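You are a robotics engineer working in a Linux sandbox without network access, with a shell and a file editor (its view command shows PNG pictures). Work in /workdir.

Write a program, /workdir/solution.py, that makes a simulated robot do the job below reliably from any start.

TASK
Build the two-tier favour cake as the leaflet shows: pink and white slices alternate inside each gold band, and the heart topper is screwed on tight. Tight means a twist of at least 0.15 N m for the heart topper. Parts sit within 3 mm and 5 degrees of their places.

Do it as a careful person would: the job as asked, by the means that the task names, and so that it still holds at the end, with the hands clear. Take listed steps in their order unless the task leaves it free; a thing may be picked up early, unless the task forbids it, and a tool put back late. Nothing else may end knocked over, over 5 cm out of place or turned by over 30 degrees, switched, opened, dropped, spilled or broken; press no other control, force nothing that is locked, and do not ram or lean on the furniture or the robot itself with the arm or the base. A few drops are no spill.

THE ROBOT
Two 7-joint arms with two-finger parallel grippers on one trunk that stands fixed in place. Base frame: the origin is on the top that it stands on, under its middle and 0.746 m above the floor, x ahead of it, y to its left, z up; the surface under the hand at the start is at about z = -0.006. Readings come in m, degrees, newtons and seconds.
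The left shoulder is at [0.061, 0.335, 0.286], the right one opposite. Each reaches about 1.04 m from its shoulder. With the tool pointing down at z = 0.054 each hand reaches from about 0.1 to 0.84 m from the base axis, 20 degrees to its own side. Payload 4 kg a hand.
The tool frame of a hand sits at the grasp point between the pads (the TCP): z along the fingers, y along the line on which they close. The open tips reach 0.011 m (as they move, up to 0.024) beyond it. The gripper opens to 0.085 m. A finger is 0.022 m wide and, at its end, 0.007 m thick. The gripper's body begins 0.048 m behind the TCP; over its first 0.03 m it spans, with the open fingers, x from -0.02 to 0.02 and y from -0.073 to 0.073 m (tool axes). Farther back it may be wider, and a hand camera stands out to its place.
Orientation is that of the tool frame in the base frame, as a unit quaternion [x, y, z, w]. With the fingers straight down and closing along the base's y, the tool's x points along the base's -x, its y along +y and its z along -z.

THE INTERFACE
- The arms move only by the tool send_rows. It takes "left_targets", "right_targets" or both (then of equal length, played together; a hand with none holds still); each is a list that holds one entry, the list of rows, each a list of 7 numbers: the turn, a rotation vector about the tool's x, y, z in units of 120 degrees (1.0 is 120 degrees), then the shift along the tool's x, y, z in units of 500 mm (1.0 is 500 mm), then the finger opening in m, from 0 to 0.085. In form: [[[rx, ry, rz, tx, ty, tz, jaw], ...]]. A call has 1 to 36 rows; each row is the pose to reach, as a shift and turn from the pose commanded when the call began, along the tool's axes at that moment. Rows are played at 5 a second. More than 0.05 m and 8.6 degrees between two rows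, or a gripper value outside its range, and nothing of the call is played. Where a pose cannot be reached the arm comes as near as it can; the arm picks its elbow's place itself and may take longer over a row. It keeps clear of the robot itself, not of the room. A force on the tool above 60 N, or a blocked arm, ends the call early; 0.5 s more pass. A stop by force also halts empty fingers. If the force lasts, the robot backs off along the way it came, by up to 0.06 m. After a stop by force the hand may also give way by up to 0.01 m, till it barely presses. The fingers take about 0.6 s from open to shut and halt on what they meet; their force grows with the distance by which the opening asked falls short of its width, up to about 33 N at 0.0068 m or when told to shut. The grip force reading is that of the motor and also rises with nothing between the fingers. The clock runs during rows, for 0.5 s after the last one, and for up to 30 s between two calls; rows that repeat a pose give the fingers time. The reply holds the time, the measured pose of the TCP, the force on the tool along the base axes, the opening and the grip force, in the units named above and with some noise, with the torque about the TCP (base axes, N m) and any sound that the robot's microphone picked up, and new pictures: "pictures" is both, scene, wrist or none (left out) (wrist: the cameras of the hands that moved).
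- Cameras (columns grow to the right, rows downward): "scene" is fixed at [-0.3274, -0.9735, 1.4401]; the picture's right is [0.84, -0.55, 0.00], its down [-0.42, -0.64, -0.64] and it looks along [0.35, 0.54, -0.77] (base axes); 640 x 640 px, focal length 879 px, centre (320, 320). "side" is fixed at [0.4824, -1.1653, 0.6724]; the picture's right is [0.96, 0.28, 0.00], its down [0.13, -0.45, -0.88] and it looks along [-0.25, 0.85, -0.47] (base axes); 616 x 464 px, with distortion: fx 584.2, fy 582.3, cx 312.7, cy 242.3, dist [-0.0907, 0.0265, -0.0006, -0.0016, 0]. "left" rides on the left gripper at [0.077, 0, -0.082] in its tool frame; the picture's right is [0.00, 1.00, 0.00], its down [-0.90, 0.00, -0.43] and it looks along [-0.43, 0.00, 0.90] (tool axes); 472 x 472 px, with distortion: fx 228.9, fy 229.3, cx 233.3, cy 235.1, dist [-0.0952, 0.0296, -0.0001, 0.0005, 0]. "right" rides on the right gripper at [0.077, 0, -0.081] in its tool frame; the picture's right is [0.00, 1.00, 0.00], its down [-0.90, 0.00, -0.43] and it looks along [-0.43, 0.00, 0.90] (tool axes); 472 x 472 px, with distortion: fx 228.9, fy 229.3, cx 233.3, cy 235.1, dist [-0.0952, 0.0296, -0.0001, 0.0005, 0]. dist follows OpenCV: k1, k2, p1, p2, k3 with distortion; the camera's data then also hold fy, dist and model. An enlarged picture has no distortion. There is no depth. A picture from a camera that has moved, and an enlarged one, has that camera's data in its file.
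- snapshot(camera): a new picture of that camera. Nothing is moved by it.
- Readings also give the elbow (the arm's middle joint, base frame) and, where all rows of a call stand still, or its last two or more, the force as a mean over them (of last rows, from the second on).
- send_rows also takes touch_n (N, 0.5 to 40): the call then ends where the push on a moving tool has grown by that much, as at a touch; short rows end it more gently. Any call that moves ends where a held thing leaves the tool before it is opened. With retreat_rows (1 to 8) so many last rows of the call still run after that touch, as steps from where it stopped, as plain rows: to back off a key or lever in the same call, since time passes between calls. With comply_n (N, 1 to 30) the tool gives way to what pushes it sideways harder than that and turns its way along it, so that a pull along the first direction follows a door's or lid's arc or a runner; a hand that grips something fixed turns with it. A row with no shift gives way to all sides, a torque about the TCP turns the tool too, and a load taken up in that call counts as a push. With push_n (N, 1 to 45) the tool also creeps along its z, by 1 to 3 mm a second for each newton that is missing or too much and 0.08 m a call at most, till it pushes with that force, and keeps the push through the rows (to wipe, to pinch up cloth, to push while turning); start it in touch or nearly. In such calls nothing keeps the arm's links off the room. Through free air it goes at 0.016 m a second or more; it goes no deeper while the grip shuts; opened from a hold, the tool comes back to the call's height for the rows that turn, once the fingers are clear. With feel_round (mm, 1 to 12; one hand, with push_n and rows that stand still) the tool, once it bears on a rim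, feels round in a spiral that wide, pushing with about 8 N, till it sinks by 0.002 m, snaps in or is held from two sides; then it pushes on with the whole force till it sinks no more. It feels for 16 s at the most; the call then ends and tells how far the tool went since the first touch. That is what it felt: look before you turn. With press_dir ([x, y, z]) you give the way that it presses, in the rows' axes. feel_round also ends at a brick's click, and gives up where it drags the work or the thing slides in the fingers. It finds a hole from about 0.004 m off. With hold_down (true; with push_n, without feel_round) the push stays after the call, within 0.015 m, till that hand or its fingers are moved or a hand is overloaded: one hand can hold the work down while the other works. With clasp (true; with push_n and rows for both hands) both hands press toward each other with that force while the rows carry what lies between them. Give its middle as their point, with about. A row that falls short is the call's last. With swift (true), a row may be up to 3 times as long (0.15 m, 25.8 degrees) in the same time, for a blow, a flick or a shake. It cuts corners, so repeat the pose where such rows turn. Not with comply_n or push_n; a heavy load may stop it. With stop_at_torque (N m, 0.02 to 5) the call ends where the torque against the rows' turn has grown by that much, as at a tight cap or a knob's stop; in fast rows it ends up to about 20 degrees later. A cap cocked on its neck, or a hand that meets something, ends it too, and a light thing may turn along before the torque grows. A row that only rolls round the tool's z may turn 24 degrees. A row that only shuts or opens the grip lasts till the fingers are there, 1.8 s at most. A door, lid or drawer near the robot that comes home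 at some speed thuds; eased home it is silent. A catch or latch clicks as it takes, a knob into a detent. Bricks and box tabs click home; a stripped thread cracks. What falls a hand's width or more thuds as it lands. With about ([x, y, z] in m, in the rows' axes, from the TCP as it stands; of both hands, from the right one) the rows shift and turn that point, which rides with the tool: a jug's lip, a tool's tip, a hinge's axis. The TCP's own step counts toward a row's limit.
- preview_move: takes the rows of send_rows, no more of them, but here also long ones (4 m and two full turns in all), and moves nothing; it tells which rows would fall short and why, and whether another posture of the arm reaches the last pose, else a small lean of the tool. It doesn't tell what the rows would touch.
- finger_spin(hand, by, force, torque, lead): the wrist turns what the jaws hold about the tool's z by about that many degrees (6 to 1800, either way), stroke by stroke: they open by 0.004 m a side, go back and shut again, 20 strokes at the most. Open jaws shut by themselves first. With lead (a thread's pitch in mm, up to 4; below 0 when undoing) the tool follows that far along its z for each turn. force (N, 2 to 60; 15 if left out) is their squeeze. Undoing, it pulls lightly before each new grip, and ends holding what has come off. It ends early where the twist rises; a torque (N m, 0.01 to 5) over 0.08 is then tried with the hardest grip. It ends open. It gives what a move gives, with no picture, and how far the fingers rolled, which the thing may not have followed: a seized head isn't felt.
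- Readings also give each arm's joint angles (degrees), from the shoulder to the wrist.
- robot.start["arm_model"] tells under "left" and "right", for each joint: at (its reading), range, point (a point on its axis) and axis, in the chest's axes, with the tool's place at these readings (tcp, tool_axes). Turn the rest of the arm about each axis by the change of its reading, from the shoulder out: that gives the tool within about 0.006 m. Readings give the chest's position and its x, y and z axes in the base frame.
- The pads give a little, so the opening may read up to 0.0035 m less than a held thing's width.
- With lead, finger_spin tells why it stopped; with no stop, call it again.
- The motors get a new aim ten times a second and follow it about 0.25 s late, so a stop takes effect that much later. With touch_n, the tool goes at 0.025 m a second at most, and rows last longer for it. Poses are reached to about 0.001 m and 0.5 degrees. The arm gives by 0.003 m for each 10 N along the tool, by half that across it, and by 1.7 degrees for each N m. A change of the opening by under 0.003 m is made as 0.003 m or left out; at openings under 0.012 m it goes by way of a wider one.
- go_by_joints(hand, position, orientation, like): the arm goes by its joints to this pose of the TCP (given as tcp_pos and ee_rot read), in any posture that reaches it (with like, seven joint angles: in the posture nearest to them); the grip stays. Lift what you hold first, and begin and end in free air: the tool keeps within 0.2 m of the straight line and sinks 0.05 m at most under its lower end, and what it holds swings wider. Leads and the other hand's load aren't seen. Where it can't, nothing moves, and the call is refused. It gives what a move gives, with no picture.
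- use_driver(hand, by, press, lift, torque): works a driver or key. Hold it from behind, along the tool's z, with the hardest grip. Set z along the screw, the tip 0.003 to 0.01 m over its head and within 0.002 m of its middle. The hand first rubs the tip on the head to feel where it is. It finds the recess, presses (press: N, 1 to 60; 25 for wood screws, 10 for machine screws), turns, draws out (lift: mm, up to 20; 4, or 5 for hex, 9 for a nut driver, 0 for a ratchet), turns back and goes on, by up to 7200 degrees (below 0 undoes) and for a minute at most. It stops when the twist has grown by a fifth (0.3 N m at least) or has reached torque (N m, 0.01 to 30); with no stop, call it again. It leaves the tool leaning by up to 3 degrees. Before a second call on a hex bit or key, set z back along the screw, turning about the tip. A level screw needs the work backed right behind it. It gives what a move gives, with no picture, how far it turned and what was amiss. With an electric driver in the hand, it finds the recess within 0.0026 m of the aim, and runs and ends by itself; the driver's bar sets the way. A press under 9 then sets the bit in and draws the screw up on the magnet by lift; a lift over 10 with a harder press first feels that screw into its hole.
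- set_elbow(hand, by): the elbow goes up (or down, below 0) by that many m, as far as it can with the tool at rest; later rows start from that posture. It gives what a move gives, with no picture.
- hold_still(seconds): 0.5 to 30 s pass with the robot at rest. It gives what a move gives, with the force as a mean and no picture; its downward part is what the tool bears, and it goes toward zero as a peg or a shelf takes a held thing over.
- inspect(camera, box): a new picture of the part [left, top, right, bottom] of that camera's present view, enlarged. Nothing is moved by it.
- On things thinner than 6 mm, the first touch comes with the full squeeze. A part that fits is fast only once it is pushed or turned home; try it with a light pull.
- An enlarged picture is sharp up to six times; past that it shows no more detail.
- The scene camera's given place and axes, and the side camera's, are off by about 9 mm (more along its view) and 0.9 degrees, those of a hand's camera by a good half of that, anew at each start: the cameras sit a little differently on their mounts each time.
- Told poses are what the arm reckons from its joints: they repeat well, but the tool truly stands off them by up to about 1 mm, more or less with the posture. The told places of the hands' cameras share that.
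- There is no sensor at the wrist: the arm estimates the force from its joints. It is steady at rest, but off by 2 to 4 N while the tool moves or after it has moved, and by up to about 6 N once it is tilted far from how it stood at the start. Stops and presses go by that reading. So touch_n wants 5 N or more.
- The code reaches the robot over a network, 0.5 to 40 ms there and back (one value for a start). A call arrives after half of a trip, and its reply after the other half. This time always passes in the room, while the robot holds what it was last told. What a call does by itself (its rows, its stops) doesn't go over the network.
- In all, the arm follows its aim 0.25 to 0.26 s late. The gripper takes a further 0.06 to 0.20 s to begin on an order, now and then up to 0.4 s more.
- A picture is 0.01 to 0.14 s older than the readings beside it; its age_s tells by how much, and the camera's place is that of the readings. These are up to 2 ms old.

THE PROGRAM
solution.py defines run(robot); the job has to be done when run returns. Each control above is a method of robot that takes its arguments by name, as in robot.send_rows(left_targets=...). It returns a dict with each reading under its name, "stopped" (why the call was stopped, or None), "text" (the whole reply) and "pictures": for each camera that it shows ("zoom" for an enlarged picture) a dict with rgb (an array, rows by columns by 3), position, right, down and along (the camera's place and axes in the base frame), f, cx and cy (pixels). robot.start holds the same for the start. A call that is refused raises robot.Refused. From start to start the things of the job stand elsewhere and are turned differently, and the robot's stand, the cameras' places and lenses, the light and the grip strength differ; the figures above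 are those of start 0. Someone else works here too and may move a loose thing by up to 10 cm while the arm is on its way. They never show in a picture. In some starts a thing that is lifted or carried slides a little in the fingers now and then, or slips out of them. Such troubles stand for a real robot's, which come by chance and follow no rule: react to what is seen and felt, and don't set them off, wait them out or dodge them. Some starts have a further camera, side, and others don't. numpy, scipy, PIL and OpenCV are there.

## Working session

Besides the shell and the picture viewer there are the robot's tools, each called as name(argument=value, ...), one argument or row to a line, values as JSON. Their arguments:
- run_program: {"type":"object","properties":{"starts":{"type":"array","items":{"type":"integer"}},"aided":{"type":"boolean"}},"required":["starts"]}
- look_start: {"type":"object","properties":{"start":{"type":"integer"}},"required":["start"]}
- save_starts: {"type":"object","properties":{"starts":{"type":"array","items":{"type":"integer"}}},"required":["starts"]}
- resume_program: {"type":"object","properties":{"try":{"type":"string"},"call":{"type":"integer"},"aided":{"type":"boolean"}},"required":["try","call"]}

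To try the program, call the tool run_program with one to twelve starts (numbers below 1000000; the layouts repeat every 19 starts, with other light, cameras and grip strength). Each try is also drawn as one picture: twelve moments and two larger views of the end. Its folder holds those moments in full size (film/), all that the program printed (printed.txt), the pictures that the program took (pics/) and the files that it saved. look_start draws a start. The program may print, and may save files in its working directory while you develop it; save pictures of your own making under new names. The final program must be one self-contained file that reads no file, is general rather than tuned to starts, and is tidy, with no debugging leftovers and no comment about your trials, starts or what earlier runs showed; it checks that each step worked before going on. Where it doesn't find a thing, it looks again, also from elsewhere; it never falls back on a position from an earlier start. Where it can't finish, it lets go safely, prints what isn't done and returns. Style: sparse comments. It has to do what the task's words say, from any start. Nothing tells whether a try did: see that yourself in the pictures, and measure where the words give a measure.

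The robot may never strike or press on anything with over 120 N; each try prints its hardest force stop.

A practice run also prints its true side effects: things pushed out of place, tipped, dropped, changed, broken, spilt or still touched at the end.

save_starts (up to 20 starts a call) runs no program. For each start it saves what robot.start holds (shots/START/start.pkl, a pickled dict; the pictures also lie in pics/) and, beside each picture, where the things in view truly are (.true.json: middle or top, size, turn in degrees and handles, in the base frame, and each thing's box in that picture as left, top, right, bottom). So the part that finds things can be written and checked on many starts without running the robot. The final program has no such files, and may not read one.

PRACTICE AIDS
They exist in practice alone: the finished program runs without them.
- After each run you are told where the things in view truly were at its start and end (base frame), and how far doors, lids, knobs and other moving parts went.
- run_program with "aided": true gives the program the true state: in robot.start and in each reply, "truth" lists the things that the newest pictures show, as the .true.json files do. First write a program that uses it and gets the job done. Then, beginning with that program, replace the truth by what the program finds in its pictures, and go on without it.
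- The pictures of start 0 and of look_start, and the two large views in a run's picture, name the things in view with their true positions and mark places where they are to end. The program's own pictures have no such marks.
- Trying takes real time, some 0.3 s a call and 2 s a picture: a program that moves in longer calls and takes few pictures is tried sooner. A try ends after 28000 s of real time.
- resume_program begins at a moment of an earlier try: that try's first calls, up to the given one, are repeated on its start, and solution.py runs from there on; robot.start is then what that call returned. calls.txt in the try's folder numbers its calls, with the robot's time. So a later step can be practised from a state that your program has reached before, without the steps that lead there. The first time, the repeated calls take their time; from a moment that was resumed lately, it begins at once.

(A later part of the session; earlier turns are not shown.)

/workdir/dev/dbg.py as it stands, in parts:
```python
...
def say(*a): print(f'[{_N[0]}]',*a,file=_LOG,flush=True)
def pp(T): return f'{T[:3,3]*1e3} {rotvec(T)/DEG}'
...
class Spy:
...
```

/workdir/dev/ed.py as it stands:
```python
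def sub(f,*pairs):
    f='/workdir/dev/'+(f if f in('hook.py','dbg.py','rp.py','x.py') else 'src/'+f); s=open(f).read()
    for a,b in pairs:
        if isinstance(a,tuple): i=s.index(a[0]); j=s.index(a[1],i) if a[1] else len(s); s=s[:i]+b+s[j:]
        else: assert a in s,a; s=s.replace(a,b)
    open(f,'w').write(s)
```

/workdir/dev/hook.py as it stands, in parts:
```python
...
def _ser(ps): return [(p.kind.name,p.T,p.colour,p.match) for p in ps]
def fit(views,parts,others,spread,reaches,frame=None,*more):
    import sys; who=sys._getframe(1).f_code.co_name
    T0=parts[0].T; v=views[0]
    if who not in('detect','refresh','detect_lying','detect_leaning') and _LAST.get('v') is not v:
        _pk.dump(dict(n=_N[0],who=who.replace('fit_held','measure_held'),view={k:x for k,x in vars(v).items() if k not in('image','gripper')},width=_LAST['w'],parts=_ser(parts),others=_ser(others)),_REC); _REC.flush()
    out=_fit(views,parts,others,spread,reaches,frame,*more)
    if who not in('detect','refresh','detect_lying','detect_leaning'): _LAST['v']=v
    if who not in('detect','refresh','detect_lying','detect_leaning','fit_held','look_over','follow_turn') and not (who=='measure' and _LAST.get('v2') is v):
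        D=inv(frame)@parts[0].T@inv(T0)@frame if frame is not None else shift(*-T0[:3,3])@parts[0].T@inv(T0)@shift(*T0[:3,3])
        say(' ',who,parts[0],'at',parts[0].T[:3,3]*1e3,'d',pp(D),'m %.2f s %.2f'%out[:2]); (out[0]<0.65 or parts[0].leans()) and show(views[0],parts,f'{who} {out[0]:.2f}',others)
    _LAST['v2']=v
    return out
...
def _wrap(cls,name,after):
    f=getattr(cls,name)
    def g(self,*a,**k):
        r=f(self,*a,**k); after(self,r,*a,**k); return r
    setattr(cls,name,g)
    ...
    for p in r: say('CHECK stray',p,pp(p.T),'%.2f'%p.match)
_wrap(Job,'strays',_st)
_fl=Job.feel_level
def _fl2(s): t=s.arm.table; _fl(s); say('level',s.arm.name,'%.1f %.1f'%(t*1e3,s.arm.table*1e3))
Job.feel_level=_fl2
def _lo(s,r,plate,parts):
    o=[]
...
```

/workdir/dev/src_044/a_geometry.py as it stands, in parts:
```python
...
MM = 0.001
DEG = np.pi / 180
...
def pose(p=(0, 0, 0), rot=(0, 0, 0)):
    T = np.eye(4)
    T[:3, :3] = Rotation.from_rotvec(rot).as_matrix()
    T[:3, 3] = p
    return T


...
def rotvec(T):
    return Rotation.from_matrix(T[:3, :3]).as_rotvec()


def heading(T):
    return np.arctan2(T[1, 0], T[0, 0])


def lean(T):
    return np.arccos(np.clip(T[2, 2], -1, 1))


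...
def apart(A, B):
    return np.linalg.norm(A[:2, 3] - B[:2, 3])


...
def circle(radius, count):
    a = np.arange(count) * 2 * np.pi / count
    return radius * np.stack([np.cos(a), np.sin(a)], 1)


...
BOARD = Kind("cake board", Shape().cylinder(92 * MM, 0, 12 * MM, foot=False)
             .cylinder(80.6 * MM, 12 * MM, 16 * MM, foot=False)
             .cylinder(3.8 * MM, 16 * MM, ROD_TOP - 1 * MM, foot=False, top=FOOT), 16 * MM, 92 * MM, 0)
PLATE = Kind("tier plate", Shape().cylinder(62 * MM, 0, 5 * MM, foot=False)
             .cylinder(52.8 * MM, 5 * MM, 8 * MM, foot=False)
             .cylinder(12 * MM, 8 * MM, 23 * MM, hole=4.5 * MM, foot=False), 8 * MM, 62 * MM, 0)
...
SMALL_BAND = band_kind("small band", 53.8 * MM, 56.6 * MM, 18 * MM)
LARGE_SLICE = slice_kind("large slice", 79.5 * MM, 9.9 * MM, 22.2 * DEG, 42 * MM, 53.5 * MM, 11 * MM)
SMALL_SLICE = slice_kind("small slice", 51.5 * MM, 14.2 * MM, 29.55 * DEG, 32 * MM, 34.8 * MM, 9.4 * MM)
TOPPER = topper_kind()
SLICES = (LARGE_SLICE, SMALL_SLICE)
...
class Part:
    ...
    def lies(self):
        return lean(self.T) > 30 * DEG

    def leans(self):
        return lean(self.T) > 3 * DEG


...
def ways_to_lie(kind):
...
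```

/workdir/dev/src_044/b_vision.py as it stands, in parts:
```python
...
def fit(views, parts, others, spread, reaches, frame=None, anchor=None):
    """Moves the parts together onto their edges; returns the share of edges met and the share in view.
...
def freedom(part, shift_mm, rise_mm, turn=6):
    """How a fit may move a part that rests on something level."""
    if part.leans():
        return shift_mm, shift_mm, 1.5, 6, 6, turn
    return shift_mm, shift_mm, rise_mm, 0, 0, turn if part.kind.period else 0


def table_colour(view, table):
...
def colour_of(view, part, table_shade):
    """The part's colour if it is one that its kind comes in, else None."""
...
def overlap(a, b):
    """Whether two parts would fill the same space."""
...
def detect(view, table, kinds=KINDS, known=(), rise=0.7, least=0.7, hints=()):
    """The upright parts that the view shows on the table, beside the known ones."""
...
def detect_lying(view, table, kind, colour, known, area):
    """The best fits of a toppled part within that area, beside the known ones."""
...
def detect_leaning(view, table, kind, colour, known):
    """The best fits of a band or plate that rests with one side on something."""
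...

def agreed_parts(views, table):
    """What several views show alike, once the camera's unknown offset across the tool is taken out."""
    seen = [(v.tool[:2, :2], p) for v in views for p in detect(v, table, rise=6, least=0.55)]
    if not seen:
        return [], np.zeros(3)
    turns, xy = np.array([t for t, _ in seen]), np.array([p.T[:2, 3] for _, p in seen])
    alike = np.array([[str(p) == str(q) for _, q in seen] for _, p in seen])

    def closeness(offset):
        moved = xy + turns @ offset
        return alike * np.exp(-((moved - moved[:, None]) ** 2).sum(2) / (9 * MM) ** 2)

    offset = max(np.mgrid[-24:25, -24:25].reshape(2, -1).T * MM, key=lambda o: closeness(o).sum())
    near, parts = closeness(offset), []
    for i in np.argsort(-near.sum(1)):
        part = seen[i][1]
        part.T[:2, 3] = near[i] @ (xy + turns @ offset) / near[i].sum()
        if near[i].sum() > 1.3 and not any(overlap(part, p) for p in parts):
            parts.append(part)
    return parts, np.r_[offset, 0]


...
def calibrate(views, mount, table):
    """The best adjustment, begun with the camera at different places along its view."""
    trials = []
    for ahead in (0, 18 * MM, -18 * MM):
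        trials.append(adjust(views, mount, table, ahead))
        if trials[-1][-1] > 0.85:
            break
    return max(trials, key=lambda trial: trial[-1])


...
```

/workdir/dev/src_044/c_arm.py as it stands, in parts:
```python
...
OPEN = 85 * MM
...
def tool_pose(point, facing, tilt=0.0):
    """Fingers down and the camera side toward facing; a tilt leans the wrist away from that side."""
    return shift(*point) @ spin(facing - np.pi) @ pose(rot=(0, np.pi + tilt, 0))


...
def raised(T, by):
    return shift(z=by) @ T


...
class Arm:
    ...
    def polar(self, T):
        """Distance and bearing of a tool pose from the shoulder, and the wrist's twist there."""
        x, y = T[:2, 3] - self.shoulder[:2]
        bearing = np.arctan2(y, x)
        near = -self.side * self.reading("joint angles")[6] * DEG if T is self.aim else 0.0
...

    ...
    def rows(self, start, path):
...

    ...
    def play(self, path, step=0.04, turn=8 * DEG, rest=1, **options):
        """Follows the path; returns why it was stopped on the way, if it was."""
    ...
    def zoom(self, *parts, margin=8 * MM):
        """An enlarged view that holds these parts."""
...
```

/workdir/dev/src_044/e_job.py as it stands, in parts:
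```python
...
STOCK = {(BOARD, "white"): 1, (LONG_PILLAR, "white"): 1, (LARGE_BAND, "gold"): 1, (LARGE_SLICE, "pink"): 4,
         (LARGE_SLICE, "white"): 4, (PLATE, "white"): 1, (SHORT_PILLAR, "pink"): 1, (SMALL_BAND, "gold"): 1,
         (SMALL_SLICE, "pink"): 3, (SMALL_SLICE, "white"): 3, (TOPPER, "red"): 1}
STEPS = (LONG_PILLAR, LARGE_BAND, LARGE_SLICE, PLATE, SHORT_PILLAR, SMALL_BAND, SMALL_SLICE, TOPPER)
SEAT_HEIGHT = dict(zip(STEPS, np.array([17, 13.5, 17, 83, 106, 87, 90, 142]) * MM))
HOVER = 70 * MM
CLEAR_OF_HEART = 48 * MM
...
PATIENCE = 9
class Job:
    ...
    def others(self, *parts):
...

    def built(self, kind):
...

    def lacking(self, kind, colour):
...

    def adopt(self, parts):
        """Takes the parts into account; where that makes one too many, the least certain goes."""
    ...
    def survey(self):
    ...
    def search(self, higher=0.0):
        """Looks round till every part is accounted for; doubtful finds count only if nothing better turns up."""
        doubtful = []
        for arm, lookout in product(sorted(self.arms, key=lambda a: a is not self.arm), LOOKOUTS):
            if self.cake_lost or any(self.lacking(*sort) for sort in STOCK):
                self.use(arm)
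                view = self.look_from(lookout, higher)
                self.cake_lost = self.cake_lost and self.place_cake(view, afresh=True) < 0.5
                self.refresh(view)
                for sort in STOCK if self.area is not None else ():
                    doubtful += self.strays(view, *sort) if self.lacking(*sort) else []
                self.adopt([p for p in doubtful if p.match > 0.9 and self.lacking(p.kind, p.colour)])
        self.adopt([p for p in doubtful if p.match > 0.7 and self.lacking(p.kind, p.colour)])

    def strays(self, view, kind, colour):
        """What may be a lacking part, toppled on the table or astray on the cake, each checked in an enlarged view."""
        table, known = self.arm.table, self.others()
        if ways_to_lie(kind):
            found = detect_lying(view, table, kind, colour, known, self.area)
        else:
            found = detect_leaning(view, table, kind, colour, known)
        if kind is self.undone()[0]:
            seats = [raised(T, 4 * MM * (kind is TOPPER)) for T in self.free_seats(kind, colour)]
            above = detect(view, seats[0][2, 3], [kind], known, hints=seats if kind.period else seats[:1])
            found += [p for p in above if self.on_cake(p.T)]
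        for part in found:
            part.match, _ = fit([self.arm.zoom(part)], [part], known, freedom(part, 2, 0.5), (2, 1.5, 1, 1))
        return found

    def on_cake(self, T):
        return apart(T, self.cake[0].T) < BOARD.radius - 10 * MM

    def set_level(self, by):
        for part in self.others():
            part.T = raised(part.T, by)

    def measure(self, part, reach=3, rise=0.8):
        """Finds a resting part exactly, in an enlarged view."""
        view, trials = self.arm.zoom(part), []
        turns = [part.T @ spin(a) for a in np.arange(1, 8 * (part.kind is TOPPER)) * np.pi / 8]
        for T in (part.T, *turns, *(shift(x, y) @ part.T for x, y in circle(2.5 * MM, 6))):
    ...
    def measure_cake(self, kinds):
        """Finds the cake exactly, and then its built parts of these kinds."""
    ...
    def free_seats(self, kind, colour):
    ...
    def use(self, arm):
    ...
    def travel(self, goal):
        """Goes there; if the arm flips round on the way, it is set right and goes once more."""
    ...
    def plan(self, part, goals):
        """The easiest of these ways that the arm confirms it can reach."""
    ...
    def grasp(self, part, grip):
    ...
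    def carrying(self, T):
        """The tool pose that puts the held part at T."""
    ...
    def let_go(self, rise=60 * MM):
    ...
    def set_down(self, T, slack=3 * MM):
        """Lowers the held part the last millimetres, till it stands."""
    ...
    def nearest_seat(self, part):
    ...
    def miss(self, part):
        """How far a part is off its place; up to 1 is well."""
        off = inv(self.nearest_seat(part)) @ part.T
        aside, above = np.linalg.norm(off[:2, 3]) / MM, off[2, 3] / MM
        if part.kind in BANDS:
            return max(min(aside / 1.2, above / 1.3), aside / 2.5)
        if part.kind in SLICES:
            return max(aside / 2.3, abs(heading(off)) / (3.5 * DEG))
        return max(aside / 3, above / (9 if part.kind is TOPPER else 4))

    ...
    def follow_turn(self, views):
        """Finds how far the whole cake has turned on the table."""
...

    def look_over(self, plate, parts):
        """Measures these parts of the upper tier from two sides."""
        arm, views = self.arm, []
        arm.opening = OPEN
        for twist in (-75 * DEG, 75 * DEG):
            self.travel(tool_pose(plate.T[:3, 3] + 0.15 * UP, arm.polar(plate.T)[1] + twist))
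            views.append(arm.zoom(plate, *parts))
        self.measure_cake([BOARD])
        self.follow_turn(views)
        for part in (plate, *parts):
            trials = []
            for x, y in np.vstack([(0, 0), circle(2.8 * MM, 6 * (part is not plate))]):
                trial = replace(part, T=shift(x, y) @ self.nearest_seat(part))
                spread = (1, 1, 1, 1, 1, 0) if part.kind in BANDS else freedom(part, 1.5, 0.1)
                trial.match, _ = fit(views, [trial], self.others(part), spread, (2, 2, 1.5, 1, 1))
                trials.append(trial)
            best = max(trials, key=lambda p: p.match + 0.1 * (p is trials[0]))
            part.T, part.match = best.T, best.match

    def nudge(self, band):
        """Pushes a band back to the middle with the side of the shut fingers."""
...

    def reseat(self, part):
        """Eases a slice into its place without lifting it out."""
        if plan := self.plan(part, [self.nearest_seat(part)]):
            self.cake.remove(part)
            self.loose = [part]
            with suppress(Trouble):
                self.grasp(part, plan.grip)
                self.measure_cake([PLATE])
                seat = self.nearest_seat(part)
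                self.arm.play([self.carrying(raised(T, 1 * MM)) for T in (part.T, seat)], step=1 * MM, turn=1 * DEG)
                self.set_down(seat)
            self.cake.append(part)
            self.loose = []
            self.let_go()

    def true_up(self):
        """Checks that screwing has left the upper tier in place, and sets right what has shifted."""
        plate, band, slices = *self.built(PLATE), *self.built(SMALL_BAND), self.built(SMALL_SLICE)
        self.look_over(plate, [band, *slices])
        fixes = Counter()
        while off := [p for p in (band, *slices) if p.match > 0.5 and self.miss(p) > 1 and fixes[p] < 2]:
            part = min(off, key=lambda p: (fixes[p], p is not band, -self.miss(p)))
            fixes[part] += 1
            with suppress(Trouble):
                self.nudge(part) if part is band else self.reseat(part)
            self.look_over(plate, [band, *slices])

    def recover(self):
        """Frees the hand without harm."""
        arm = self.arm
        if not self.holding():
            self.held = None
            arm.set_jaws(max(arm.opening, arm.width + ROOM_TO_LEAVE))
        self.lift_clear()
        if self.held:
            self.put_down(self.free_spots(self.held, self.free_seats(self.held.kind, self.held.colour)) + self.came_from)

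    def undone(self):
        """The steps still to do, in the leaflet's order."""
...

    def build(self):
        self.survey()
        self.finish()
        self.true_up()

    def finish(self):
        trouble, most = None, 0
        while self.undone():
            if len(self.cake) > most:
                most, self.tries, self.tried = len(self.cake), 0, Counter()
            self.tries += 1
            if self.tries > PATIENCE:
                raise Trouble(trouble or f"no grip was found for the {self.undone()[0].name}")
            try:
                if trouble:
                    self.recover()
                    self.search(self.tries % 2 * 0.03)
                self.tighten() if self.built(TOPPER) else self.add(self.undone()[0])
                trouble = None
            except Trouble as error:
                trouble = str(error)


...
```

View /tmp/m.png

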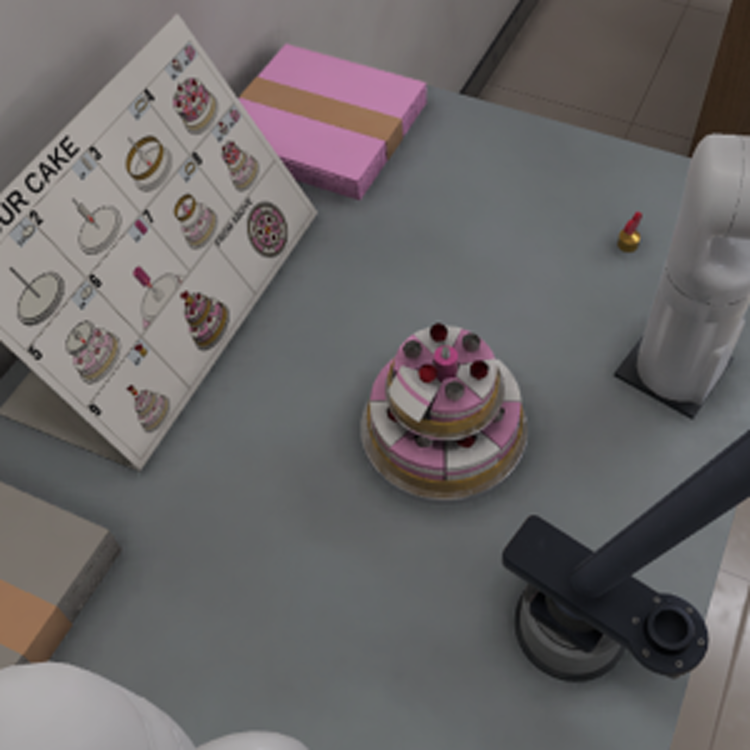

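```bash
cd /workdir/dev; cat > /tmp/e.py <<'E'
exec(open('/workdir/dev/ed.py').read())
sub('e_job.py',
("""SEAT_HEIGHT = dict(zip(STEPS, np.array([17, 13.5, 17, 83, 106, 87, 90, 142]) * MM))
""","""SEAT_HEIGHT = dict(zip((BOARD, *STEPS), np.array([0, 17, 13.5, 17, 83, 106, 87, 90, 142]) * MM))
FLOOR = {LARGE_SLICE: BOARD, SMALL_SLICE: PLATE}
PERCHES = [pose((5 * MM, 0, 10 * MM), (roll * DEG, -pitch * DEG, 0)) for roll in (0, -14, 14) for pitch in (10, 22)]
"""),
("""                self.adopt([p for p in doubtful if p.match > 0.9 and self.lacking(p.kind, p.colour)])
""","""                self.adopt([p for p in doubtful if p.match > 0.9 and self.lacking(p.kind, p.colour)])
        for kind, colour in STOCK if self.area is not None and not self.cake_lost else ():
            if self.lacking(kind, colour) and kind is self.undone()[0]:
                doubtful += self.strays_on_cake(kind, colour)
"""),
(("""    def strays(self, view, kind, colour):""","""    def on_cake("""),
'''    def strays(self, view, kind, colour):
        """What may be a lacking part, toppled on the table, each checked in an enlarged view."""
        known = self.others()
        found = detect_toppled(view, self.arm.table, kind, colour, known, self.area)
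        for part in found:
            part.match, _ = fit([self.arm.zoom(part)], [part], known, freedom(part, 2, 0.5), (2, 1.5, 1, 1))
        return found

    def strays_on_cake(self, kind, colour):
        """What may be a lacking part that has come down on the cake."""
        wide, close = zip(*[(self.arm.view(), self.arm.zoom(*self.cake)) for _ in self.stand_over()])
        seats = [T for sort in STOCK if sort[0] is kind for T in self.free_seats(*sort)]
        hints = [raised(T, 4 * MM * (kind is TOPPER)) for T in (seats if kind.period else seats[:1])]
        hints += [T @ perch for T in seats for perch in PERCHES if kind in SLICES]
        return detect_on_cake(wide, close, kind, colour, self.cake, hints)

    def stand_over(self):
        """Holds the camera over the cake, first on one side and then on the other."""
        top = raised(self.cake[0].T, 0.233 if self.built(PLATE) else 0.2)
        self.use(min(self.arms, key=lambda arm: arm.polar(top)[0] + 0.1 * (arm is not self.arm)))
        self.arm.opening = OPEN
        for twist in (-75 * DEG, 75 * DEG):
            self.travel(tool_pose(top[:3, 3], self.arm.polar(top)[1] + twist))
            yield

'''),
("""            return max(aside / 2.3, abs(heading(off)) / (3.5 * DEG))
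        return max(aside / 3, above / (9 if part.kind is TOPPER else 4))""",
"""            return max(aside / 2.3, above / 3, np.linalg.norm(rotvec(off)) / (3.8 * DEG))
        return max(aside / 3, above / (9 if part.kind is TOPPER else 4), lean(off) / (5 * DEG))"""),
(("""    def look_over(self, plate, parts):""","""            trials = []
            for x, y in np.vstack([(0, 0), circle(2.8"""),
'''    def look_over(self, floor, parts):
        """Measures these parts of a tier from two sides."""
        views = [self.arm.zoom(floor, *parts) for _ in self.stand_over()]
        self.measure_cake([BOARD])
        self.follow_turn(views)
        for part in (floor, *parts):
'''),
("""6 * (part is not plate)""","""6 * (part is not floor)"""),
(("""    def reseat(self, part):""","""    def recover(self):"""),
'''    def reseat(self, part):
        """Eases a slice into its place without lifting it out."""
        if plan := self.plan(part, [self.nearest_seat(part)]):
            self.cake.remove(part)
            self.loose.append(part)
            with suppress(Trouble):
                self.grasp(part, plan.grip)
                self.measure_cake([FLOOR[part.kind]])
                seat = self.nearest_seat(part)
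                self.arm.play([self.carrying(raised(T, 1 * MM)) for T in (part.T, seat)], step=1 * MM, turn=1 * DEG)
                self.set_down(seat)
            self.loose = [p for p in self.loose if p.kind is not part.kind]
            self.cake.append(part)
            self.let_go()

    def true_up(self, kind):
        """Checks that the tier of these slices is still in place, and sets right what has shifted."""
        floor, parts, fixes = *self.built(FLOOR[kind]), self.built(SMALL_BAND) + self.built(kind), Counter()
        self.look_over(floor, parts)
        while off := [p for p in parts if p.match > 0.5 and self.miss(p) > 1 and fixes[p] < 2]:
            part = min(off, key=lambda p: (fixes[p], p.kind is kind, -self.miss(p)))
            fixes[part] += 1
            with suppress(Trouble):
                self.reseat(part) if part.kind is kind else self.nudge(part)
            self.look_over(floor, parts)

'''),
(("""    def build(self):""","""        while self.undone():"""),
'''    def build(self):
        self.survey()
        self.work_through(LARGE_SLICE)
        with suppress(Trouble):
            self.true_up(LARGE_SLICE)
        self.work_through(TOPPER)
        self.true_up(SMALL_SLICE)

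    def work_through(self, last):
        trouble, most = None, 0
'''),
("""        while self.undone():""","""        while last in self.undone():"""))
sub('b_vision.py',
("""def agreed_parts(""",'''def detect_toppled(view, table, kind, colour, known, area):
    if ways_to_lie(kind):
        return detect_lying(view, table, kind, colour, known, area)
    return detect_leaning(view, table, kind, colour, known)


def detect_on_cake(wide, close, kind, colour, cake, hints):
    """The best fit of a part anywhere on the cake: wide views suggest poses, close ones from two sides try them."""
    board, found = cake[0], []
    middle = np.float32(board.T[:2, 3] + circle(10 * MM, 8))
    decks = {p.kind: p.T[2, 3] + p.kind.height for p in cake if p.kind in (BOARD, PLATE, *SLICES)}
    for view, deck in product(wide, decks.values()):
        seen = detect(view, deck, [kind], cake, rise=3, least=0.6) + detect_toppled(view, deck, kind, colour, cake, middle)
        hints = hints + [p.T for p in seen if apart(p.T, board.T) < BOARD.radius + kind.radius]
    shades = [table_colour(view, board.T[2, 3]) for view in wide]
    for T in hints:
        part = Part(kind, T, colour)
        part.match, shown = fit(close, [part], cake, freedom(part, 4, 1, 15), (6, 5, 4, 3, 2, 1.5, 1, 1))
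        coloured = any(colour_of(view, part, shade) == colour for view, shade in zip(wide, shades))
        if shown > 0.3 and (coloured or part.lies()) and not any(overlap(part, p) for p in cake):
            found.append(part)
    return sorted(found, key=lambda p: -p.match + 0.04 * p.leans())[:1]


def agreed_parts('''))
sub('hook.py',("_wrap(Job,'strays',_st)","""_wrap(Job,'strays',_st)
_doc=detect_on_cake
def detect_on_cake(wide,close,kind,colour,cake,hints):
    _pk.dump(dict(views=[({k:x for k,x in vars(v).items() if k not in('image','gripper')},v.image.astype(np.float16)) for v in (*wide,*close)],kind=kind.name,colour=colour,cake=_ser(cake),hints=hints),open(f'oncake{_N[0]}.pkl','wb'))
    r=_doc(wide,close,kind,colour,cake,hints); say('CHECK oncake',colour,kind.name,*[pp(p.T)+' %.2f'%p.match for p in r]); return r"""),
("'detect_leaning')","'detect_leaning','detect_on_cake')"),("'detect_leaning','fit_held'","'detect_leaning','detect_on_cake','fit_held'"))
E
python /tmp/e.py; cat > inj.py <<'E'
_J=[None]; _D=dict(left=None,n=0); PATIENCE=7; _MAX[:]=[1100,4500]
_ji=Job.__init__
def _ji2(s,robot):
    _ji(s,robot); _J[0]=s; _D['rng']=r=np.random.default_rng(int(robot.start['pictures']['scene']['rgb'].sum())); _D['at']=set(r.choice(23,4,replace=False).tolist())
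Job.__init__=_ji2
_pick=Job.pick
def _pick2(s,part,grip):
    _D['left']=None; _pick(s,part,grip)
    if _D['n'] in _D['at']: _D['left']=int(_D['rng'].integers(8,42))
    _D['n']+=1
Job.pick=_pick2
_ga=Spy.__getattr__
def _send(s,**kw):
    key=[k for k in kw if 'targets' in k][0]; rows=kw[key][0]; job=_J[0]
    if job and job.held and _D['left'] is not None and 'push_n' not in kw:
        i=_D['left']
        if i<len(rows):
            _D['left']=None; f=_ga(s,'send_rows')
            f(**{key:[rows[:i]+[r[:6]+[job.arm.width+0.012] for r in rows[i:i+2]]]}); rep=dict(f(**{key:[[[0.0]*7]*2]})); rep['stopped']='released'
            say('CHECK RELEASE',job.held,'row',i,(np.array(rep[key[:-7]+'tcp_pos'])-job.cake[0].T[:3,3])*1e3); return rep
        _D['left']-=len(rows)
    return _ga(s,'send_rows')(**kw)
Spy.send_rows=_send
E
sed -n '/    def search/,/self.adopt(\[p for p in doubtful if p.match > 0.7/p' src/e_job.py | tail -6; python build.py dbg.py hook.py inj.py
```

```text
                    doubtful += self.strays(view, *sort) if self.lacking(*sort) else []
                self.adopt([p for p in doubtful if p.match > 0.9 and self.lacking(p.kind, p.colour)])
        for kind, colour in STOCK if self.area is not None and not self.cake_lost else ():
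            if self.lacking(kind, colour) and kind is self.undone()[0]:
                doubtful += self.strays_on_cake(kind, colour)
        self.adopt([p for p in doubtful if p.match > 0.7 and self.lacking(p.kind, p.colour)])
1996 lines
```

run_program(
  starts=[74,75,76,77,78,79,80,81,82,83],
  aided=true,
)

```text
start 74: the program ran to its end; ended at 1412 s after 748 calls; force stops 0; side effects: none; picture: runs/045_start74/film.png
truly, at the start (base frame, m): cake board middle [0.215, 0.136, 0.076], turned -97.0 degrees; long white pillar middle [0.206, -0.283, 0.032], turned -115.0 degrees; large gold band middle [0.346, -0.104, 0.009], turned -96.0 degrees; silver tier plate middle [0.403, 0.186, 0.011], turned -93.0 degrees; short pink pillar middle [0.149, -0.161, 0.017], turned -114.0 degrees; small gold band middle [0.354, -0.104, 0.008], turned -98.0 degrees; large pink cake slice middle [0.171, 0.288, 0.029], turned -96.0 degrees; large white cake slice middle [0.185, 0.502, 0.029], turned -62.0 degrees; large pink cake slice middle [0.177, 0.389, 0.029], turned -99.0 degrees; large white cake slice middle [0.273, 0.274, 0.029], turned -101.0 degrees; large pink cake slice middle [0.28, 0.46, 0.029], turned -104.0 degrees; large white cake slice middle [0.298, 0.371, 0.029], turned -82.0 degrees; large pink cake slice middle [0.445, 0.307, 0.029], turned -114.0 degrees; large white cake slice middle [0.438, 0.456, 0.029], turned -101.0 degrees; small pink cake slice middle [0.155, -0.084, 0.024], turned -106.0 degrees; small white cake slice middle [0.101, -0.019, 0.024], turned -89.0 degrees
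truly, at the end (base frame, m): cake board middle [0.215, 0.137, 0.076], turned -95.0 degrees; long white pillar middle [0.215, 0.137, 0.049], turned -161.0 degrees; large gold band middle [0.215, 0.137, 0.023], turned 163.0 degrees; silver tier plate middle [0.215, 0.136, 0.094], turned 171.0 degrees; short pink pillar middle [0.215, 0.136, 0.123], turned -163.0 degrees; small gold band middle [0.217, 0.136, 0.095], turned -27.0 degrees; large pink cake slice middle [0.262, 0.132, 0.046], turned -95.0 degrees; large white cake slice middle [0.246, 0.101, 0.046], turned -140.0 degrees; large pink cake slice middle [0.168, 0.14, 0.046], turned 85.0 degrees; large white cake slice middle [0.251, 0.167, 0.046], turned -50.0 degrees; large pink cake slice middle [0.211, 0.09, 0.046], turned 175.0 degrees; large white cake slice middle [0.179, 0.106, 0.046], turned 130.0 degrees; large pink cake slice middle [0.219, 0.182, 0.046], turned -5.0 degrees; large white cake slice middle [0.185, 0.171, 0.046], turned 40.0 degrees; small pink cake slice middle [0.249, 0.133, 0.114], turned -95.0 degrees; small white cake slice middle [0.236, 0.163, 0.114], turned -35.0 degrees

start 75: the program ran to its end; ended at 443 s after 200 calls; force stops 0; side effects: none; picture: runs/045_start75/film.png
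truly, at the start (base frame, m): cake board middle [0.255, 0.099, 0.067], turned -92.0 degrees; long white pillar middle [0.386, -0.295, 0.023], turned -112.0 degrees; large gold band middle [0.379, -0.121, 0.0], turned -92.0 degrees; silver tier plate middle [0.427, 0.164, 0.002], turned -92.0 degrees; short pink pillar middle [0.28, -0.315, 0.008], turned -92.0 degrees; small gold band middle [0.362, -0.122, -0.001], turned -90.0 degrees; large pink cake slice middle [0.102, 0.133, 0.019], turned -101.0 degrees; large white cake slice middle [0.213, 0.433, 0.019], turned -116.0 degrees; large pink cake slice middle [0.19, 0.284, 0.019], turned -75.0 degrees; large white cake slice middle [0.302, 0.239, 0.019], turned -100.0 degrees; large pink cake slice middle [0.31, 0.464, 0.019], turned -99.0 degrees; large white cake slice middle [0.3, 0.337, 0.019], turned -102.0 degrees; large pink cake slice middle [0.405, 0.304, 0.019], turned -67.0 degrees; large white cake slice middle [0.431, 0.401, 0.019], turned -88.0 degrees; small pink cake slice middle [0.112, -0.105, 0.014], turned -63.0 degrees; small white cake slice middle [0.115, -0.029, 0.014], turned -107.0 degrees
truly, at the end (base frame, m): cake board middle [0.255, 0.099, 0.067], turned -92.0 degrees; long white pillar middle [0.254, 0.098, 0.04], turned -115.0 degrees; large gold band middle [0.255, 0.099, 0.014], turned 13.0 degrees; silver tier plate middle [0.427, 0.164, 0.002], turned -92.0 degrees; short pink pillar middle [0.28, -0.315, 0.008], turned -92.0 degrees; small gold band middle [0.362, -0.122, -0.001], turned -90.0 degrees; large pink cake slice middle [0.102, 0.133, 0.019], turned -101.0 degrees; large white cake slice middle [0.213, 0.433, 0.019], turned -116.0 degrees; large pink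 cake slice middle [0.29, 0.096, 0.025], turned -76.0 degrees; large white cake slice middle [0.302, 0.239, 0.019], turned -100.0 degrees; large pink cake slice middle [0.31, 0.464, 0.019], turned -99.0 degrees; large white cake slice middle [0.3, 0.337, 0.019], turned -102.0 degrees; large pink cake slice middle [0.405, 0.304, 0.019], turned -67.0 degrees; large white cake slice middle [0.224, 0.135, 0.036], turned 41.0 degrees; small pink cake slice middle [0.112, -0.105, 0.014], turned -63.0 degrees; small white cake slice middle [0.115, -0.029, 0.014], turned -107.0 degrees
Stopped, because the pink large slice cannot be reached. Not done: large slice, tier plate, short pillar, small band, small slice, heart topper.

start 76: the program ran to its end; ended at 1125 s after 644 calls; force stops 0; side effects: none; picture: runs/045_start76/film.png
truly, at the start (base frame, m): cake board middle [0.271, -0.012, 0.07], turned -93.0 degrees; long white pillar middle [0.398, -0.397, 0.027], turned -64.0 degrees; large gold band middle [0.394, -0.233, 0.004], turned -93.0 degrees; silver tier plate middle [0.444, 0.09, 0.005], turned -93.0 degrees; short pink pillar middle [0.15, -0.344, 0.012], turned -72.0 degrees; small gold band middle [0.374, -0.227, 0.003], turned -83.0 degrees; large pink cake slice middle [0.229, 0.135, 0.023], turned -99.0 degrees; large white cake slice middle [0.096, 0.223, 0.023], turned -97.0 degrees; large pink cake slice middle [0.213, 0.246, 0.023], turned -58.0 degrees; large white cake slice middle [0.321, 0.133, 0.023], turned -96.0 degrees; large pink cake slice middle [0.245, 0.369, 0.023], turned -114.0 degrees; large white cake slice middle [0.327, 0.267, 0.023], turned -90.0 degrees; large pink cake slice middle [0.446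, 0.227, 0.023], turned -95.0 degrees; large white cake slice middle [0.433, 0.345, 0.023], turned -74.0 degrees; small pink cake slice middle [0.078, -0.138, 0.018], turned -102.0 degrees; small white cake slice middle [0.189, -0.156, 0.018], turned -77.0 degrees
truly, at the end (base frame, m): cake board middle [0.271, -0.011, 0.07], turned -93.0 degrees; long white pillar middle [0.271, -0.012, 0.044], turned -69.0 degrees; large gold band middle [0.272, -0.01, 0.017], turned -20.0 degrees; silver tier plate middle [0.271, -0.011, 0.088], turned 55.0 degrees; short pink pillar middle [0.271, -0.011, 0.118], turned -70.0 degrees; small gold band middle [0.271, -0.01, 0.09], turned -35.0 degrees; large pink cake slice middle [0.269, -0.059, 0.04], turned 177.0 degrees; large white cake slice middle [0.307, 0.019, 0.04], turned -48.0 degrees; large pink cake slice middle [0.275, 0.035, 0.04], turned -3.0 degrees; large white cake slice middle [0.241, 0.022, 0.04], turned 42.0 degrees; large pink cake slice middle [0.225, -0.01, 0.04], turned 87.0 degrees; large white cake slice middle [0.238, -0.043, 0.04], turned 132.0 degrees; large pink cake slice middle [0.318, -0.014, 0.04], turned -93.0 degrees; large white cake slice middle [0.303, -0.047, 0.04], turned -138.0 degrees; small pink cake slice middle [0.253, -0.039, 0.108], turned 147.0 degrees; small white cake slice middle [0.29, 0.016, 0.108], turned -33.0 degrees
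Stopped, because no grip was found for the heart topper. Not done: heart topper.

start 77: the program ran to its end; ended at 1127 s after 627 calls; force stops 0; side effects: none; picture: runs/045_start77/film.png
truly, at the start (base frame, m): cake board middle [0.291, -0.052, 0.071], turned -80.0 degrees; long white pillar middle [0.528, -0.391, 0.027], turned -106.0 degrees; large gold band middle [0.457, -0.244, 0.004], turned -79.0 degrees; silver tier plate middle [0.436, 0.098, 0.006], turned -79.0 degrees; short pink pillar middle [0.287, -0.434, 0.012], turned -54.0 degrees; small gold band middle [0.472, -0.265, 0.003], turned -78.0 degrees; large pink cake slice middle [0.13, 0.077, 0.023], turned -57.0 degrees; large white cake slice middle [0.166, 0.287, 0.023], turned -76.0 degrees; large pink cake slice middle [0.15, 0.187, 0.023], turned -83.0 degrees; large white cake slice middle [0.308, 0.112, 0.023], turned -84.0 degrees; large pink cake slice middle [0.265, 0.306, 0.023], turned -81.0 degrees; large white cake slice middle [0.285, 0.217, 0.023], turned -89.0 degrees; large pink cake slice middle [0.387, 0.21, 0.023], turned -78.0 degrees; large white cake slice middle [0.366, 0.309, 0.023], turned -67.0 degrees; small pink cake slice middle [0.121, -0.18, 0.018], turned -106.0 degrees; small white cake slice middle [0.261, -0.221, 0.018], turned -85.0 degrees
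truly, at the end (base frame, m): cake board middle [0.29, -0.051, 0.071], turned -80.0 degrees; long white pillar middle [0.29, -0.051, 0.044], turned 24.0 degrees; large gold band middle [0.29, -0.051, 0.018], turned -84.0 degrees; silver tier plate middle [0.291, -0.051, 0.089], turned 81.0 degrees; short pink pillar middle [0.29, -0.05, 0.118], turned -44.0 degrees; small gold band middle [0.291, -0.05, 0.09], turned -166.0 degrees; large pink cake slice middle [0.281, -0.006, 0.04], turned 11.0 degrees; large white cake slice middle [0.317, -0.012, 0.04], turned -35.0 degrees; large pink cake slice middle [0.337, -0.042, 0.04], turned -80.0 degrees; large white cake slice middle [0.251, -0.024, 0.04], turned 56.0 degrees; large pink cake slice middle [0.244, -0.06, 0.04], turned 101.0 degrees; large white cake slice middle [0.329, -0.077, 0.04], turned -124.0 degrees; large pink cake slice middle [0.299, -0.097, 0.04], turned -170.0 degrees; large white cake slice middle [0.263, -0.09, 0.04], turned 146.0 degrees; small pink cake slice middle [0.279, -0.082, 0.108], turned 160.0 degrees; small white cake slice middle [0.301, -0.02, 0.108], turned -20.0 degrees

start 78: the program ran to its end; ended at 2040 s after 823 calls; force stops 0; side effects: none; picture: runs/045_start78/film.png
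truly, at the start (base frame, m): cake board middle [0.255, 0.029, 0.074], turned -84.0 degrees; long white pillar middle [0.464, -0.319, 0.03], turned -108.0 degrees; large gold band middle [0.416, -0.174, 0.007], turned -91.0 degrees; silver tier plate middle [0.451, 0.151, 0.009], turned -83.0 degrees; short pink pillar middle [0.383, -0.296, 0.015], turned -64.0 degrees; small gold band middle [0.402, -0.191, 0.006], turned -87.0 degrees; large pink cake slice middle [0.168, 0.178, 0.026], turned -103.0 degrees; large white cake slice middle [0.195, 0.398, 0.026], turned -78.0 degrees; large pink cake slice middle [0.205, 0.287, 0.026], turned -87.0 degrees; large white cake slice middle [0.304, 0.181, 0.026], turned -93.0 degrees; large pink cake slice middle [0.3, 0.405, 0.026], turned -100.0 degrees; large white cake slice middle [0.293, 0.267, 0.026], turned -83.0 degrees; large pink cake slice middle [0.424, 0.279, 0.026], turned -81.0 degrees; large white cake slice middle [0.407, 0.381, 0.026], turned -64.0 degrees; small pink cake slice middle [0.131, -0.172, 0.021], turned -59.0 degrees; small white cake slice middle [0.102, -0.017, 0.021], turned -81.0 degrees
truly, at the end (base frame, m): cake board middle [0.254, 0.029, 0.074], turned -84.0 degrees; long white pillar middle [0.253, 0.029, 0.047], turned -55.0 degrees; large gold band middle [0.256, 0.029, 0.021], turned 7.0 degrees; silver tier plate middle [0.253, 0.029, 0.092], turned 69.0 degrees; short pink pillar middle [0.254, 0.028, 0.121], turned -107.0 degrees; small gold band middle [0.278, 0.009, 0.091], turned -4.0 degrees; large pink cake slice middle [0.303, 0.031, 0.043], turned -89.0 degrees; large white cake slice middle [0.223, -0.005, 0.043], turned 137.0 degrees; large pink cake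 slice middle [0.208, 0.028, 0.043], turned 91.0 degrees; large white cake slice middle [0.221, 0.061, 0.043], turned 47.0 degrees; large pink cake slice middle [0.253, 0.076, 0.043], turned 2.0 degrees; large white cake slice middle [0.29, -0.003, 0.043], turned -134.0 degrees; large pink cake slice middle [0.257, -0.018, 0.043], turned -178.0 degrees; large white cake slice middle [0.288, 0.063, 0.043], turned -44.0 degrees; small pink cake slice middle [0.131, -0.172, 0.021], turned -59.0 degrees; small white cake slice middle [0.102, -0.017, 0.021], turned -81.0 degrees
Stopped, because no small band is in sight. Not done: small band, small slice, heart topper.

start 79: the program ran to its end; ended at 1207 s after 678 calls; force stops 0; side effects: none; picture: runs/045_start79/film.png
truly, at the start (base frame, m): cake board middle [0.279, 0.075, 0.068], turned -100.0 degrees; long white pillar middle [0.335, -0.258, 0.024], turned -107.0 degrees; large gold band middle [0.389, -0.15, 0.001], turned -98.0 degrees; silver tier plate middle [0.468, 0.167, 0.002], turned -98.0 degrees; short pink pillar middle [0.137, -0.254, 0.009], turned -127.0 degrees; small gold band middle [0.382, -0.165, 0.0], turned -106.0 degrees; large pink cake slice middle [0.127, 0.204, 0.02], turned -101.0 degrees; large white cake slice middle [0.269, 0.423, 0.02], turned -68.0 degrees; large pink cake slice middle [0.202, 0.32, 0.02], turned -132.0 degrees; large white cake slice middle [0.319, 0.219, 0.02], turned -86.0 degrees; large pink cake slice middle [0.377, 0.417, 0.02], turned -92.0 degrees; large white cake slice middle [0.335, 0.314, 0.02], turned -74.0 degrees; large pink cake slice middle [0.45, 0.296, 0.02], turned -84.0 degrees; large white cake slice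 middle [0.495, 0.376, 0.02], turned -94.0 degrees; small pink cake slice middle [0.077, -0.102, 0.015], turned -102.0 degrees; small white cake slice middle [0.092, 0.028, 0.015], turned -104.0 degrees
truly, at the end (base frame, m): cake board middle [0.279, 0.075, 0.068], turned -98.0 degrees; long white pillar middle [0.28, 0.075, 0.041], turned -141.0 degrees; large gold band middle [0.279, 0.076, 0.014], turned 18.0 degrees; silver tier plate middle [0.28, 0.075, 0.085], turned 46.0 degrees; short pink pillar middle [0.28, 0.075, 0.115], turned 164.0 degrees; small gold band middle [0.28, 0.074, 0.087], turned -44.0 degrees; large pink cake slice middle [0.274, 0.029, 0.037], turned 174.0 degrees; large white cake slice middle [0.309, 0.039, 0.037], turned -141.0 degrees; large pink cake slice middle [0.326, 0.07, 0.037], turned -96.0 degrees; large white cake slice middle [0.25, 0.111, 0.037], turned 39.0 degrees; large pink cake slice middle [0.284, 0.121, 0.037], turned -6.0 degrees; large white cake slice middle [0.315, 0.104, 0.037], turned -51.0 degrees; large pink cake slice middle [0.233, 0.081, 0.037], turned 84.0 degrees; large white cake slice middle [0.243, 0.046, 0.037], turned 129.0 degrees; small pink cake slice middle [0.261, 0.049, 0.105], turned 144.0 degrees; small white cake slice middle [0.247, 0.078, 0.105], turned 84.0 degrees

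start 80: the program ran to its end; ended at 1533 s after 781 calls; force stops 0; side effects: none; picture: runs/045_start80/film.png
truly, at the start (base frame, m): cake board middle [0.229, -0.106, 0.071], turned -79.0 degrees; long white pillar middle [0.436, -0.45, 0.027], turned -79.0 degrees; large gold band middle [0.436, -0.29, 0.004], turned -77.0 degrees; silver tier plate middle [0.4, 0.007, 0.005], turned -86.0 degrees; short pink pillar middle [0.324, -0.497, 0.012], turned -65.0 degrees; small gold band middle [0.421, -0.297, 0.003], turned -63.0 degrees; large pink cake slice middle [0.136, 0.029, 0.023], turned -76.0 degrees; large white cake slice middle [0.085, 0.218, 0.023], turned -68.0 degrees; large pink cake slice middle [0.125, 0.135, 0.023], turned -82.0 degrees; large white cake slice middle [0.239, 0.05, 0.023], turned -74.0 degrees; large pink cake slice middle [0.212, 0.263, 0.023], turned -60.0 degrees; large white cake slice middle [0.227, 0.165, 0.023], turned -80.0 degrees; large pink cake slice middle [0.345, 0.147, 0.023], turned -81.0 degrees; large white cake slice middle [0.306, 0.257, 0.023], turned -77.0 degrees; small pink cake slice middle [0.196, -0.345, 0.018], turned -77.0 degrees; small white cake slice middle [0.217, -0.251, 0.018], turned -74.0 degrees
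truly, at the end (base frame, m): cake board middle [0.228, -0.104, 0.071], turned -77.0 degrees; long white pillar middle [0.229, -0.104, 0.044], turned -63.0 degrees; large gold band middle [0.228, -0.105, 0.017], turned -93.0 degrees; silver tier plate middle [0.229, -0.104, 0.088], turned -118.0 degrees; short pink pillar middle [0.228, -0.105, 0.118], turned -44.0 degrees; small gold band middle [0.228, -0.103, 0.09], turned -104.0 degrees; large pink cake slice middle [0.239, -0.149, 0.04], turned -165.0 degrees; large white cake slice middle [0.268, -0.128, 0.04], turned -120.0 degrees; large pink cake slice middle [0.215, -0.06, 0.04], turned 15.0 degrees; large white cake slice middle [0.252, -0.064, 0.04], turned -30.0 degrees; large pink cake slice middle [0.273, -0.093, 0.04], turned -76.0 degrees; large white cake slice middle [0.204, -0.144, 0.04], turned 150.0 degrees; large pink cake slice middle [0.183, -0.117, 0.04], turned 105.0 degrees; large white cake slice middle [0.187, -0.081, 0.04], turned 60.0 degrees; small pink cake slice middle [0.22, -0.136, 0.108], turned 163.0 degrees; small white cake slice middle [0.252, -0.127, 0.108], turned -136.0 degrees

start 81: the program ran to its end; ended at 1698 s after 670 calls; force stops 0; side effects: none; picture: runs/045_start81/film.png
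truly, at the start (base frame, m): cake board middle [0.279, -0.092, 0.069], turned -81.0 degrees; long white pillar middle [0.362, -0.506, 0.026], turned -77.0 degrees; large gold band middle [0.442, -0.294, 0.003], turned -85.0 degrees; silver tier plate middle [0.446, 0.032, 0.004], turned -85.0 degrees; short pink pillar middle [0.238, -0.443, 0.011], turned -69.0 degrees; small gold band middle [0.443, -0.283, 0.002], turned -84.0 degrees; large pink cake slice middle [0.114, -0.033, 0.022], turned -94.0 degrees; large white cake slice middle [0.108, 0.173, 0.022], turned -87.0 degrees; large pink cake slice middle [0.199, 0.135, 0.022], turned -84.0 degrees; large white cake slice middle [0.317, 0.07, 0.022], turned -84.0 degrees; large pink cake slice middle [0.279, 0.271, 0.022], turned -97.0 degrees; large white cake slice middle [0.307, 0.156, 0.022], turned -103.0 degrees; large pink cake slice middle [0.407, 0.142, 0.022], turned -84.0 degrees; large white cake slice middle [0.372, 0.27, 0.022], turned -86.0 degrees; small pink cake slice middle [0.149, -0.267, 0.017], turned -69.0 degrees; small white cake slice middle [0.118, -0.163, 0.017], turned -106.0 degrees
truly, at the end (base frame, m): cake board middle [0.279, -0.092, 0.069], turned -81.0 degrees; long white pillar middle [0.279, -0.091, 0.043], turned -61.0 degrees; large gold band middle [0.278, -0.092, 0.016], turned 10.0 degrees; silver tier plate middle [0.448, 0.032, 0.004], turned -85.0 degrees; short pink pillar middle [0.238, -0.443, 0.011], turned -69.0 degrees; small gold band middle [0.443, -0.283, 0.002], turned -84.0 degrees; large pink cake slice middle [0.28, -0.138, 0.047], turned -177.0 degrees; large white cake slice middle [0.243, -0.062, 0.039], turned 50.0 degrees; large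 pink cake slice middle [0.275, -0.046, 0.039], turned 5.0 degrees; large white cake slice middle [0.309, -0.056, 0.039], turned -40.0 degrees; large pink cake slice middle [0.325, -0.088, 0.039], turned -85.0 degrees; large white cake slice middle [0.314, -0.122, 0.039], turned -131.0 degrees; large pink cake slice middle [0.23, -0.094, 0.039], turned 94.0 degrees; large white cake slice middle [0.245, -0.126, 0.039], turned 139.0 degrees; small pink cake slice middle [0.149, -0.267, 0.017], turned -69.0 degrees; small white cake slice middle [0.118, -0.163, 0.017], turned -106.0 degrees
Stopped, because no large slice is in sight. Not done: large slice, tier plate, short pillar, small band, small slice, heart topper.

start 82: the program ran to its end; ended at 1321 s after 560 calls; force stops 0; side effects: none; picture: runs/045_start82/film.png
truly, at the start (base frame, m): cake board middle [0.286, 0.047, 0.073], turned -100.0 degrees; long white pillar middle [0.287, -0.355, 0.03], turned -65.0 degrees; large gold band middle [0.379, -0.188, 0.007], turned -100.0 degrees; silver tier plate middle [0.472, 0.103, 0.008], turned -102.0 degrees; short pink pillar middle [0.154, -0.339, 0.015], turned -76.0 degrees; small gold band middle [0.363, -0.204, 0.006], turned -92.0 degrees; large pink cake slice middle [0.22, 0.202, 0.026], turned -102.0 degrees; large white cake slice middle [0.188, 0.419, 0.026], turned -77.0 degrees; large pink cake slice middle [0.263, 0.314, 0.026], turned -100.0 degrees; large white cake slice middle [0.36, 0.186, 0.026], turned -105.0 degrees; large pink cake slice middle [0.385, 0.395, 0.026], turned -67.0 degrees; large white cake slice middle [0.348, 0.274, 0.026], turned -102.0 degrees; large pink cake slice middle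 [0.448, 0.259, 0.026], turned -109.0 degrees; large white cake slice middle [0.496, 0.348, 0.026], turned -126.0 degrees; small pink cake slice middle [0.185, -0.154, 0.021], turned -101.0 degrees; small white cake slice middle [0.098, 0.037, 0.021], turned -64.0 degrees
truly, at the end (base frame, m): cake board middle [0.286, 0.047, 0.073], turned -100.0 degrees; long white pillar middle [0.286, 0.047, 0.047], turned -120.0 degrees; large gold band middle [0.285, 0.048, 0.02], turned 24.0 degrees; silver tier plate middle [0.472, 0.103, 0.008], turned -102.0 degrees; short pink pillar middle [0.154, -0.339, 0.015], turned -76.0 degrees; small gold band middle [0.363, -0.204, 0.006], turned -92.0 degrees; large pink cake slice middle [0.332, 0.04, 0.043], turned -101.0 degrees; large white cake slice middle [0.246, 0.019, 0.043], turned 127.0 degrees; large pink cake slice middle [0.295, 0.094, 0.043], turned -12.0 degrees; large white cake slice middle [0.324, 0.074, 0.043], turned -56.0 degrees; large pink cake slice middle [0.231, 0.067, 0.062], turned 77.0 degrees; large white cake slice middle [0.313, 0.009, 0.043], turned -145.0 degrees; large pink cake slice middle [0.278, 0.001, 0.043], turned 169.0 degrees; large white cake slice middle [0.261, 0.089, 0.043], turned 33.0 degrees; small pink cake slice middle [0.185, -0.154, 0.021], turned -101.0 degrees; small white cake slice middle [0.098, 0.037, 0.021], turned -64.0 degrees
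Stopped, because no large slice is in sight. Not done: large slice, tier plate, short pillar, small band, small slice, heart topper.

start 83: the program ran to its end; ended at 1091 s after 485 calls; force stops 0; side effects: none; picture: runs/045_start83/film.png
truly, at the start (base frame, m): cake board middle [0.258, 0.055, 0.07], turned -100.0 degrees; long white pillar middle [0.333, -0.321, 0.026], turned -60.0 degrees; large gold band middle [0.385, -0.165, 0.003], turned -100.0 degrees; silver tier plate middle [0.453, 0.085, 0.005], turned -102.0 degrees; short pink pillar middle [0.186, -0.347, 0.011], turned -64.0 degrees; small gold band middle [0.392, -0.159, 0.002], turned -106.0 degrees; large pink cake slice middle [0.257, 0.21, 0.022], turned -97.0 degrees; large white cake slice middle [0.166, 0.359, 0.022], turned -79.0 degrees; large pink cake slice middle [0.272, 0.312, 0.022], turned -117.0 degrees; large white cake slice middle [0.342, 0.184, 0.022], turned -100.0 degrees; large pink cake slice middle [0.36, 0.408, 0.022], turned -94.0 degrees; large white cake slice middle [0.362, 0.277, 0.022], turned -99.0 degrees; large pink cake slice middle [0.459, 0.21, 0.022], turned -104.0 degrees; large white cake slice middle [0.459, 0.373, 0.022], turned -69.0 degrees; small pink cake slice middle [0.08, -0.093, 0.017], turned -129.0 degrees; small white cake slice middle [0.119, 0.024, 0.017], turned -107.0 degrees
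truly, at the end (base frame, m): cake board middle [0.259, 0.055, 0.07], turned -100.0 degrees; long white pillar middle [0.258, 0.055, 0.043], turned -68.0 degrees; large gold band middle [0.26, 0.056, 0.017], turned 12.0 degrees; silver tier plate middle [0.376, 0.03, 0.038], turned -42.0 degrees; short pink pillar middle [0.186, -0.347, 0.011], turned -64.0 degrees; small gold band middle [0.392, -0.159, 0.002], turned -106.0 degrees; large pink cake slice middle [0.213, 0.061, 0.039], turned 82.0 degrees; large white cake slice middle [0.222, 0.027, 0.039], turned 127.0 degrees; large pink cake slice middle [0.304, 0.049, 0.039], turned -98.0 degrees; large white cake slice middle [0.232, 0.092, 0.039], turned 37.0 degrees; large pink cake slice middle [0.266, 0.101, 0.039], turned -8.0 degrees; large white cake slice middle [0.288, 0.018, 0.039], turned -143.0 degrees; large pink cake slice middle [0.253, 0.008, 0.039], turned 172.0 degrees; large white cake slice middle [0.297, 0.083, 0.039], turned -53.0 degrees; small pink cake slice middle [0.08, -0.093, 0.017], turned -129.0 degrees; small white cake slice middle [0.119, 0.024, 0.017], turned -107.0 degrees
Stopped, because no tier plate is in sight. Not done: tier plate, short pillar, small band, small slice, heart topper.
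```

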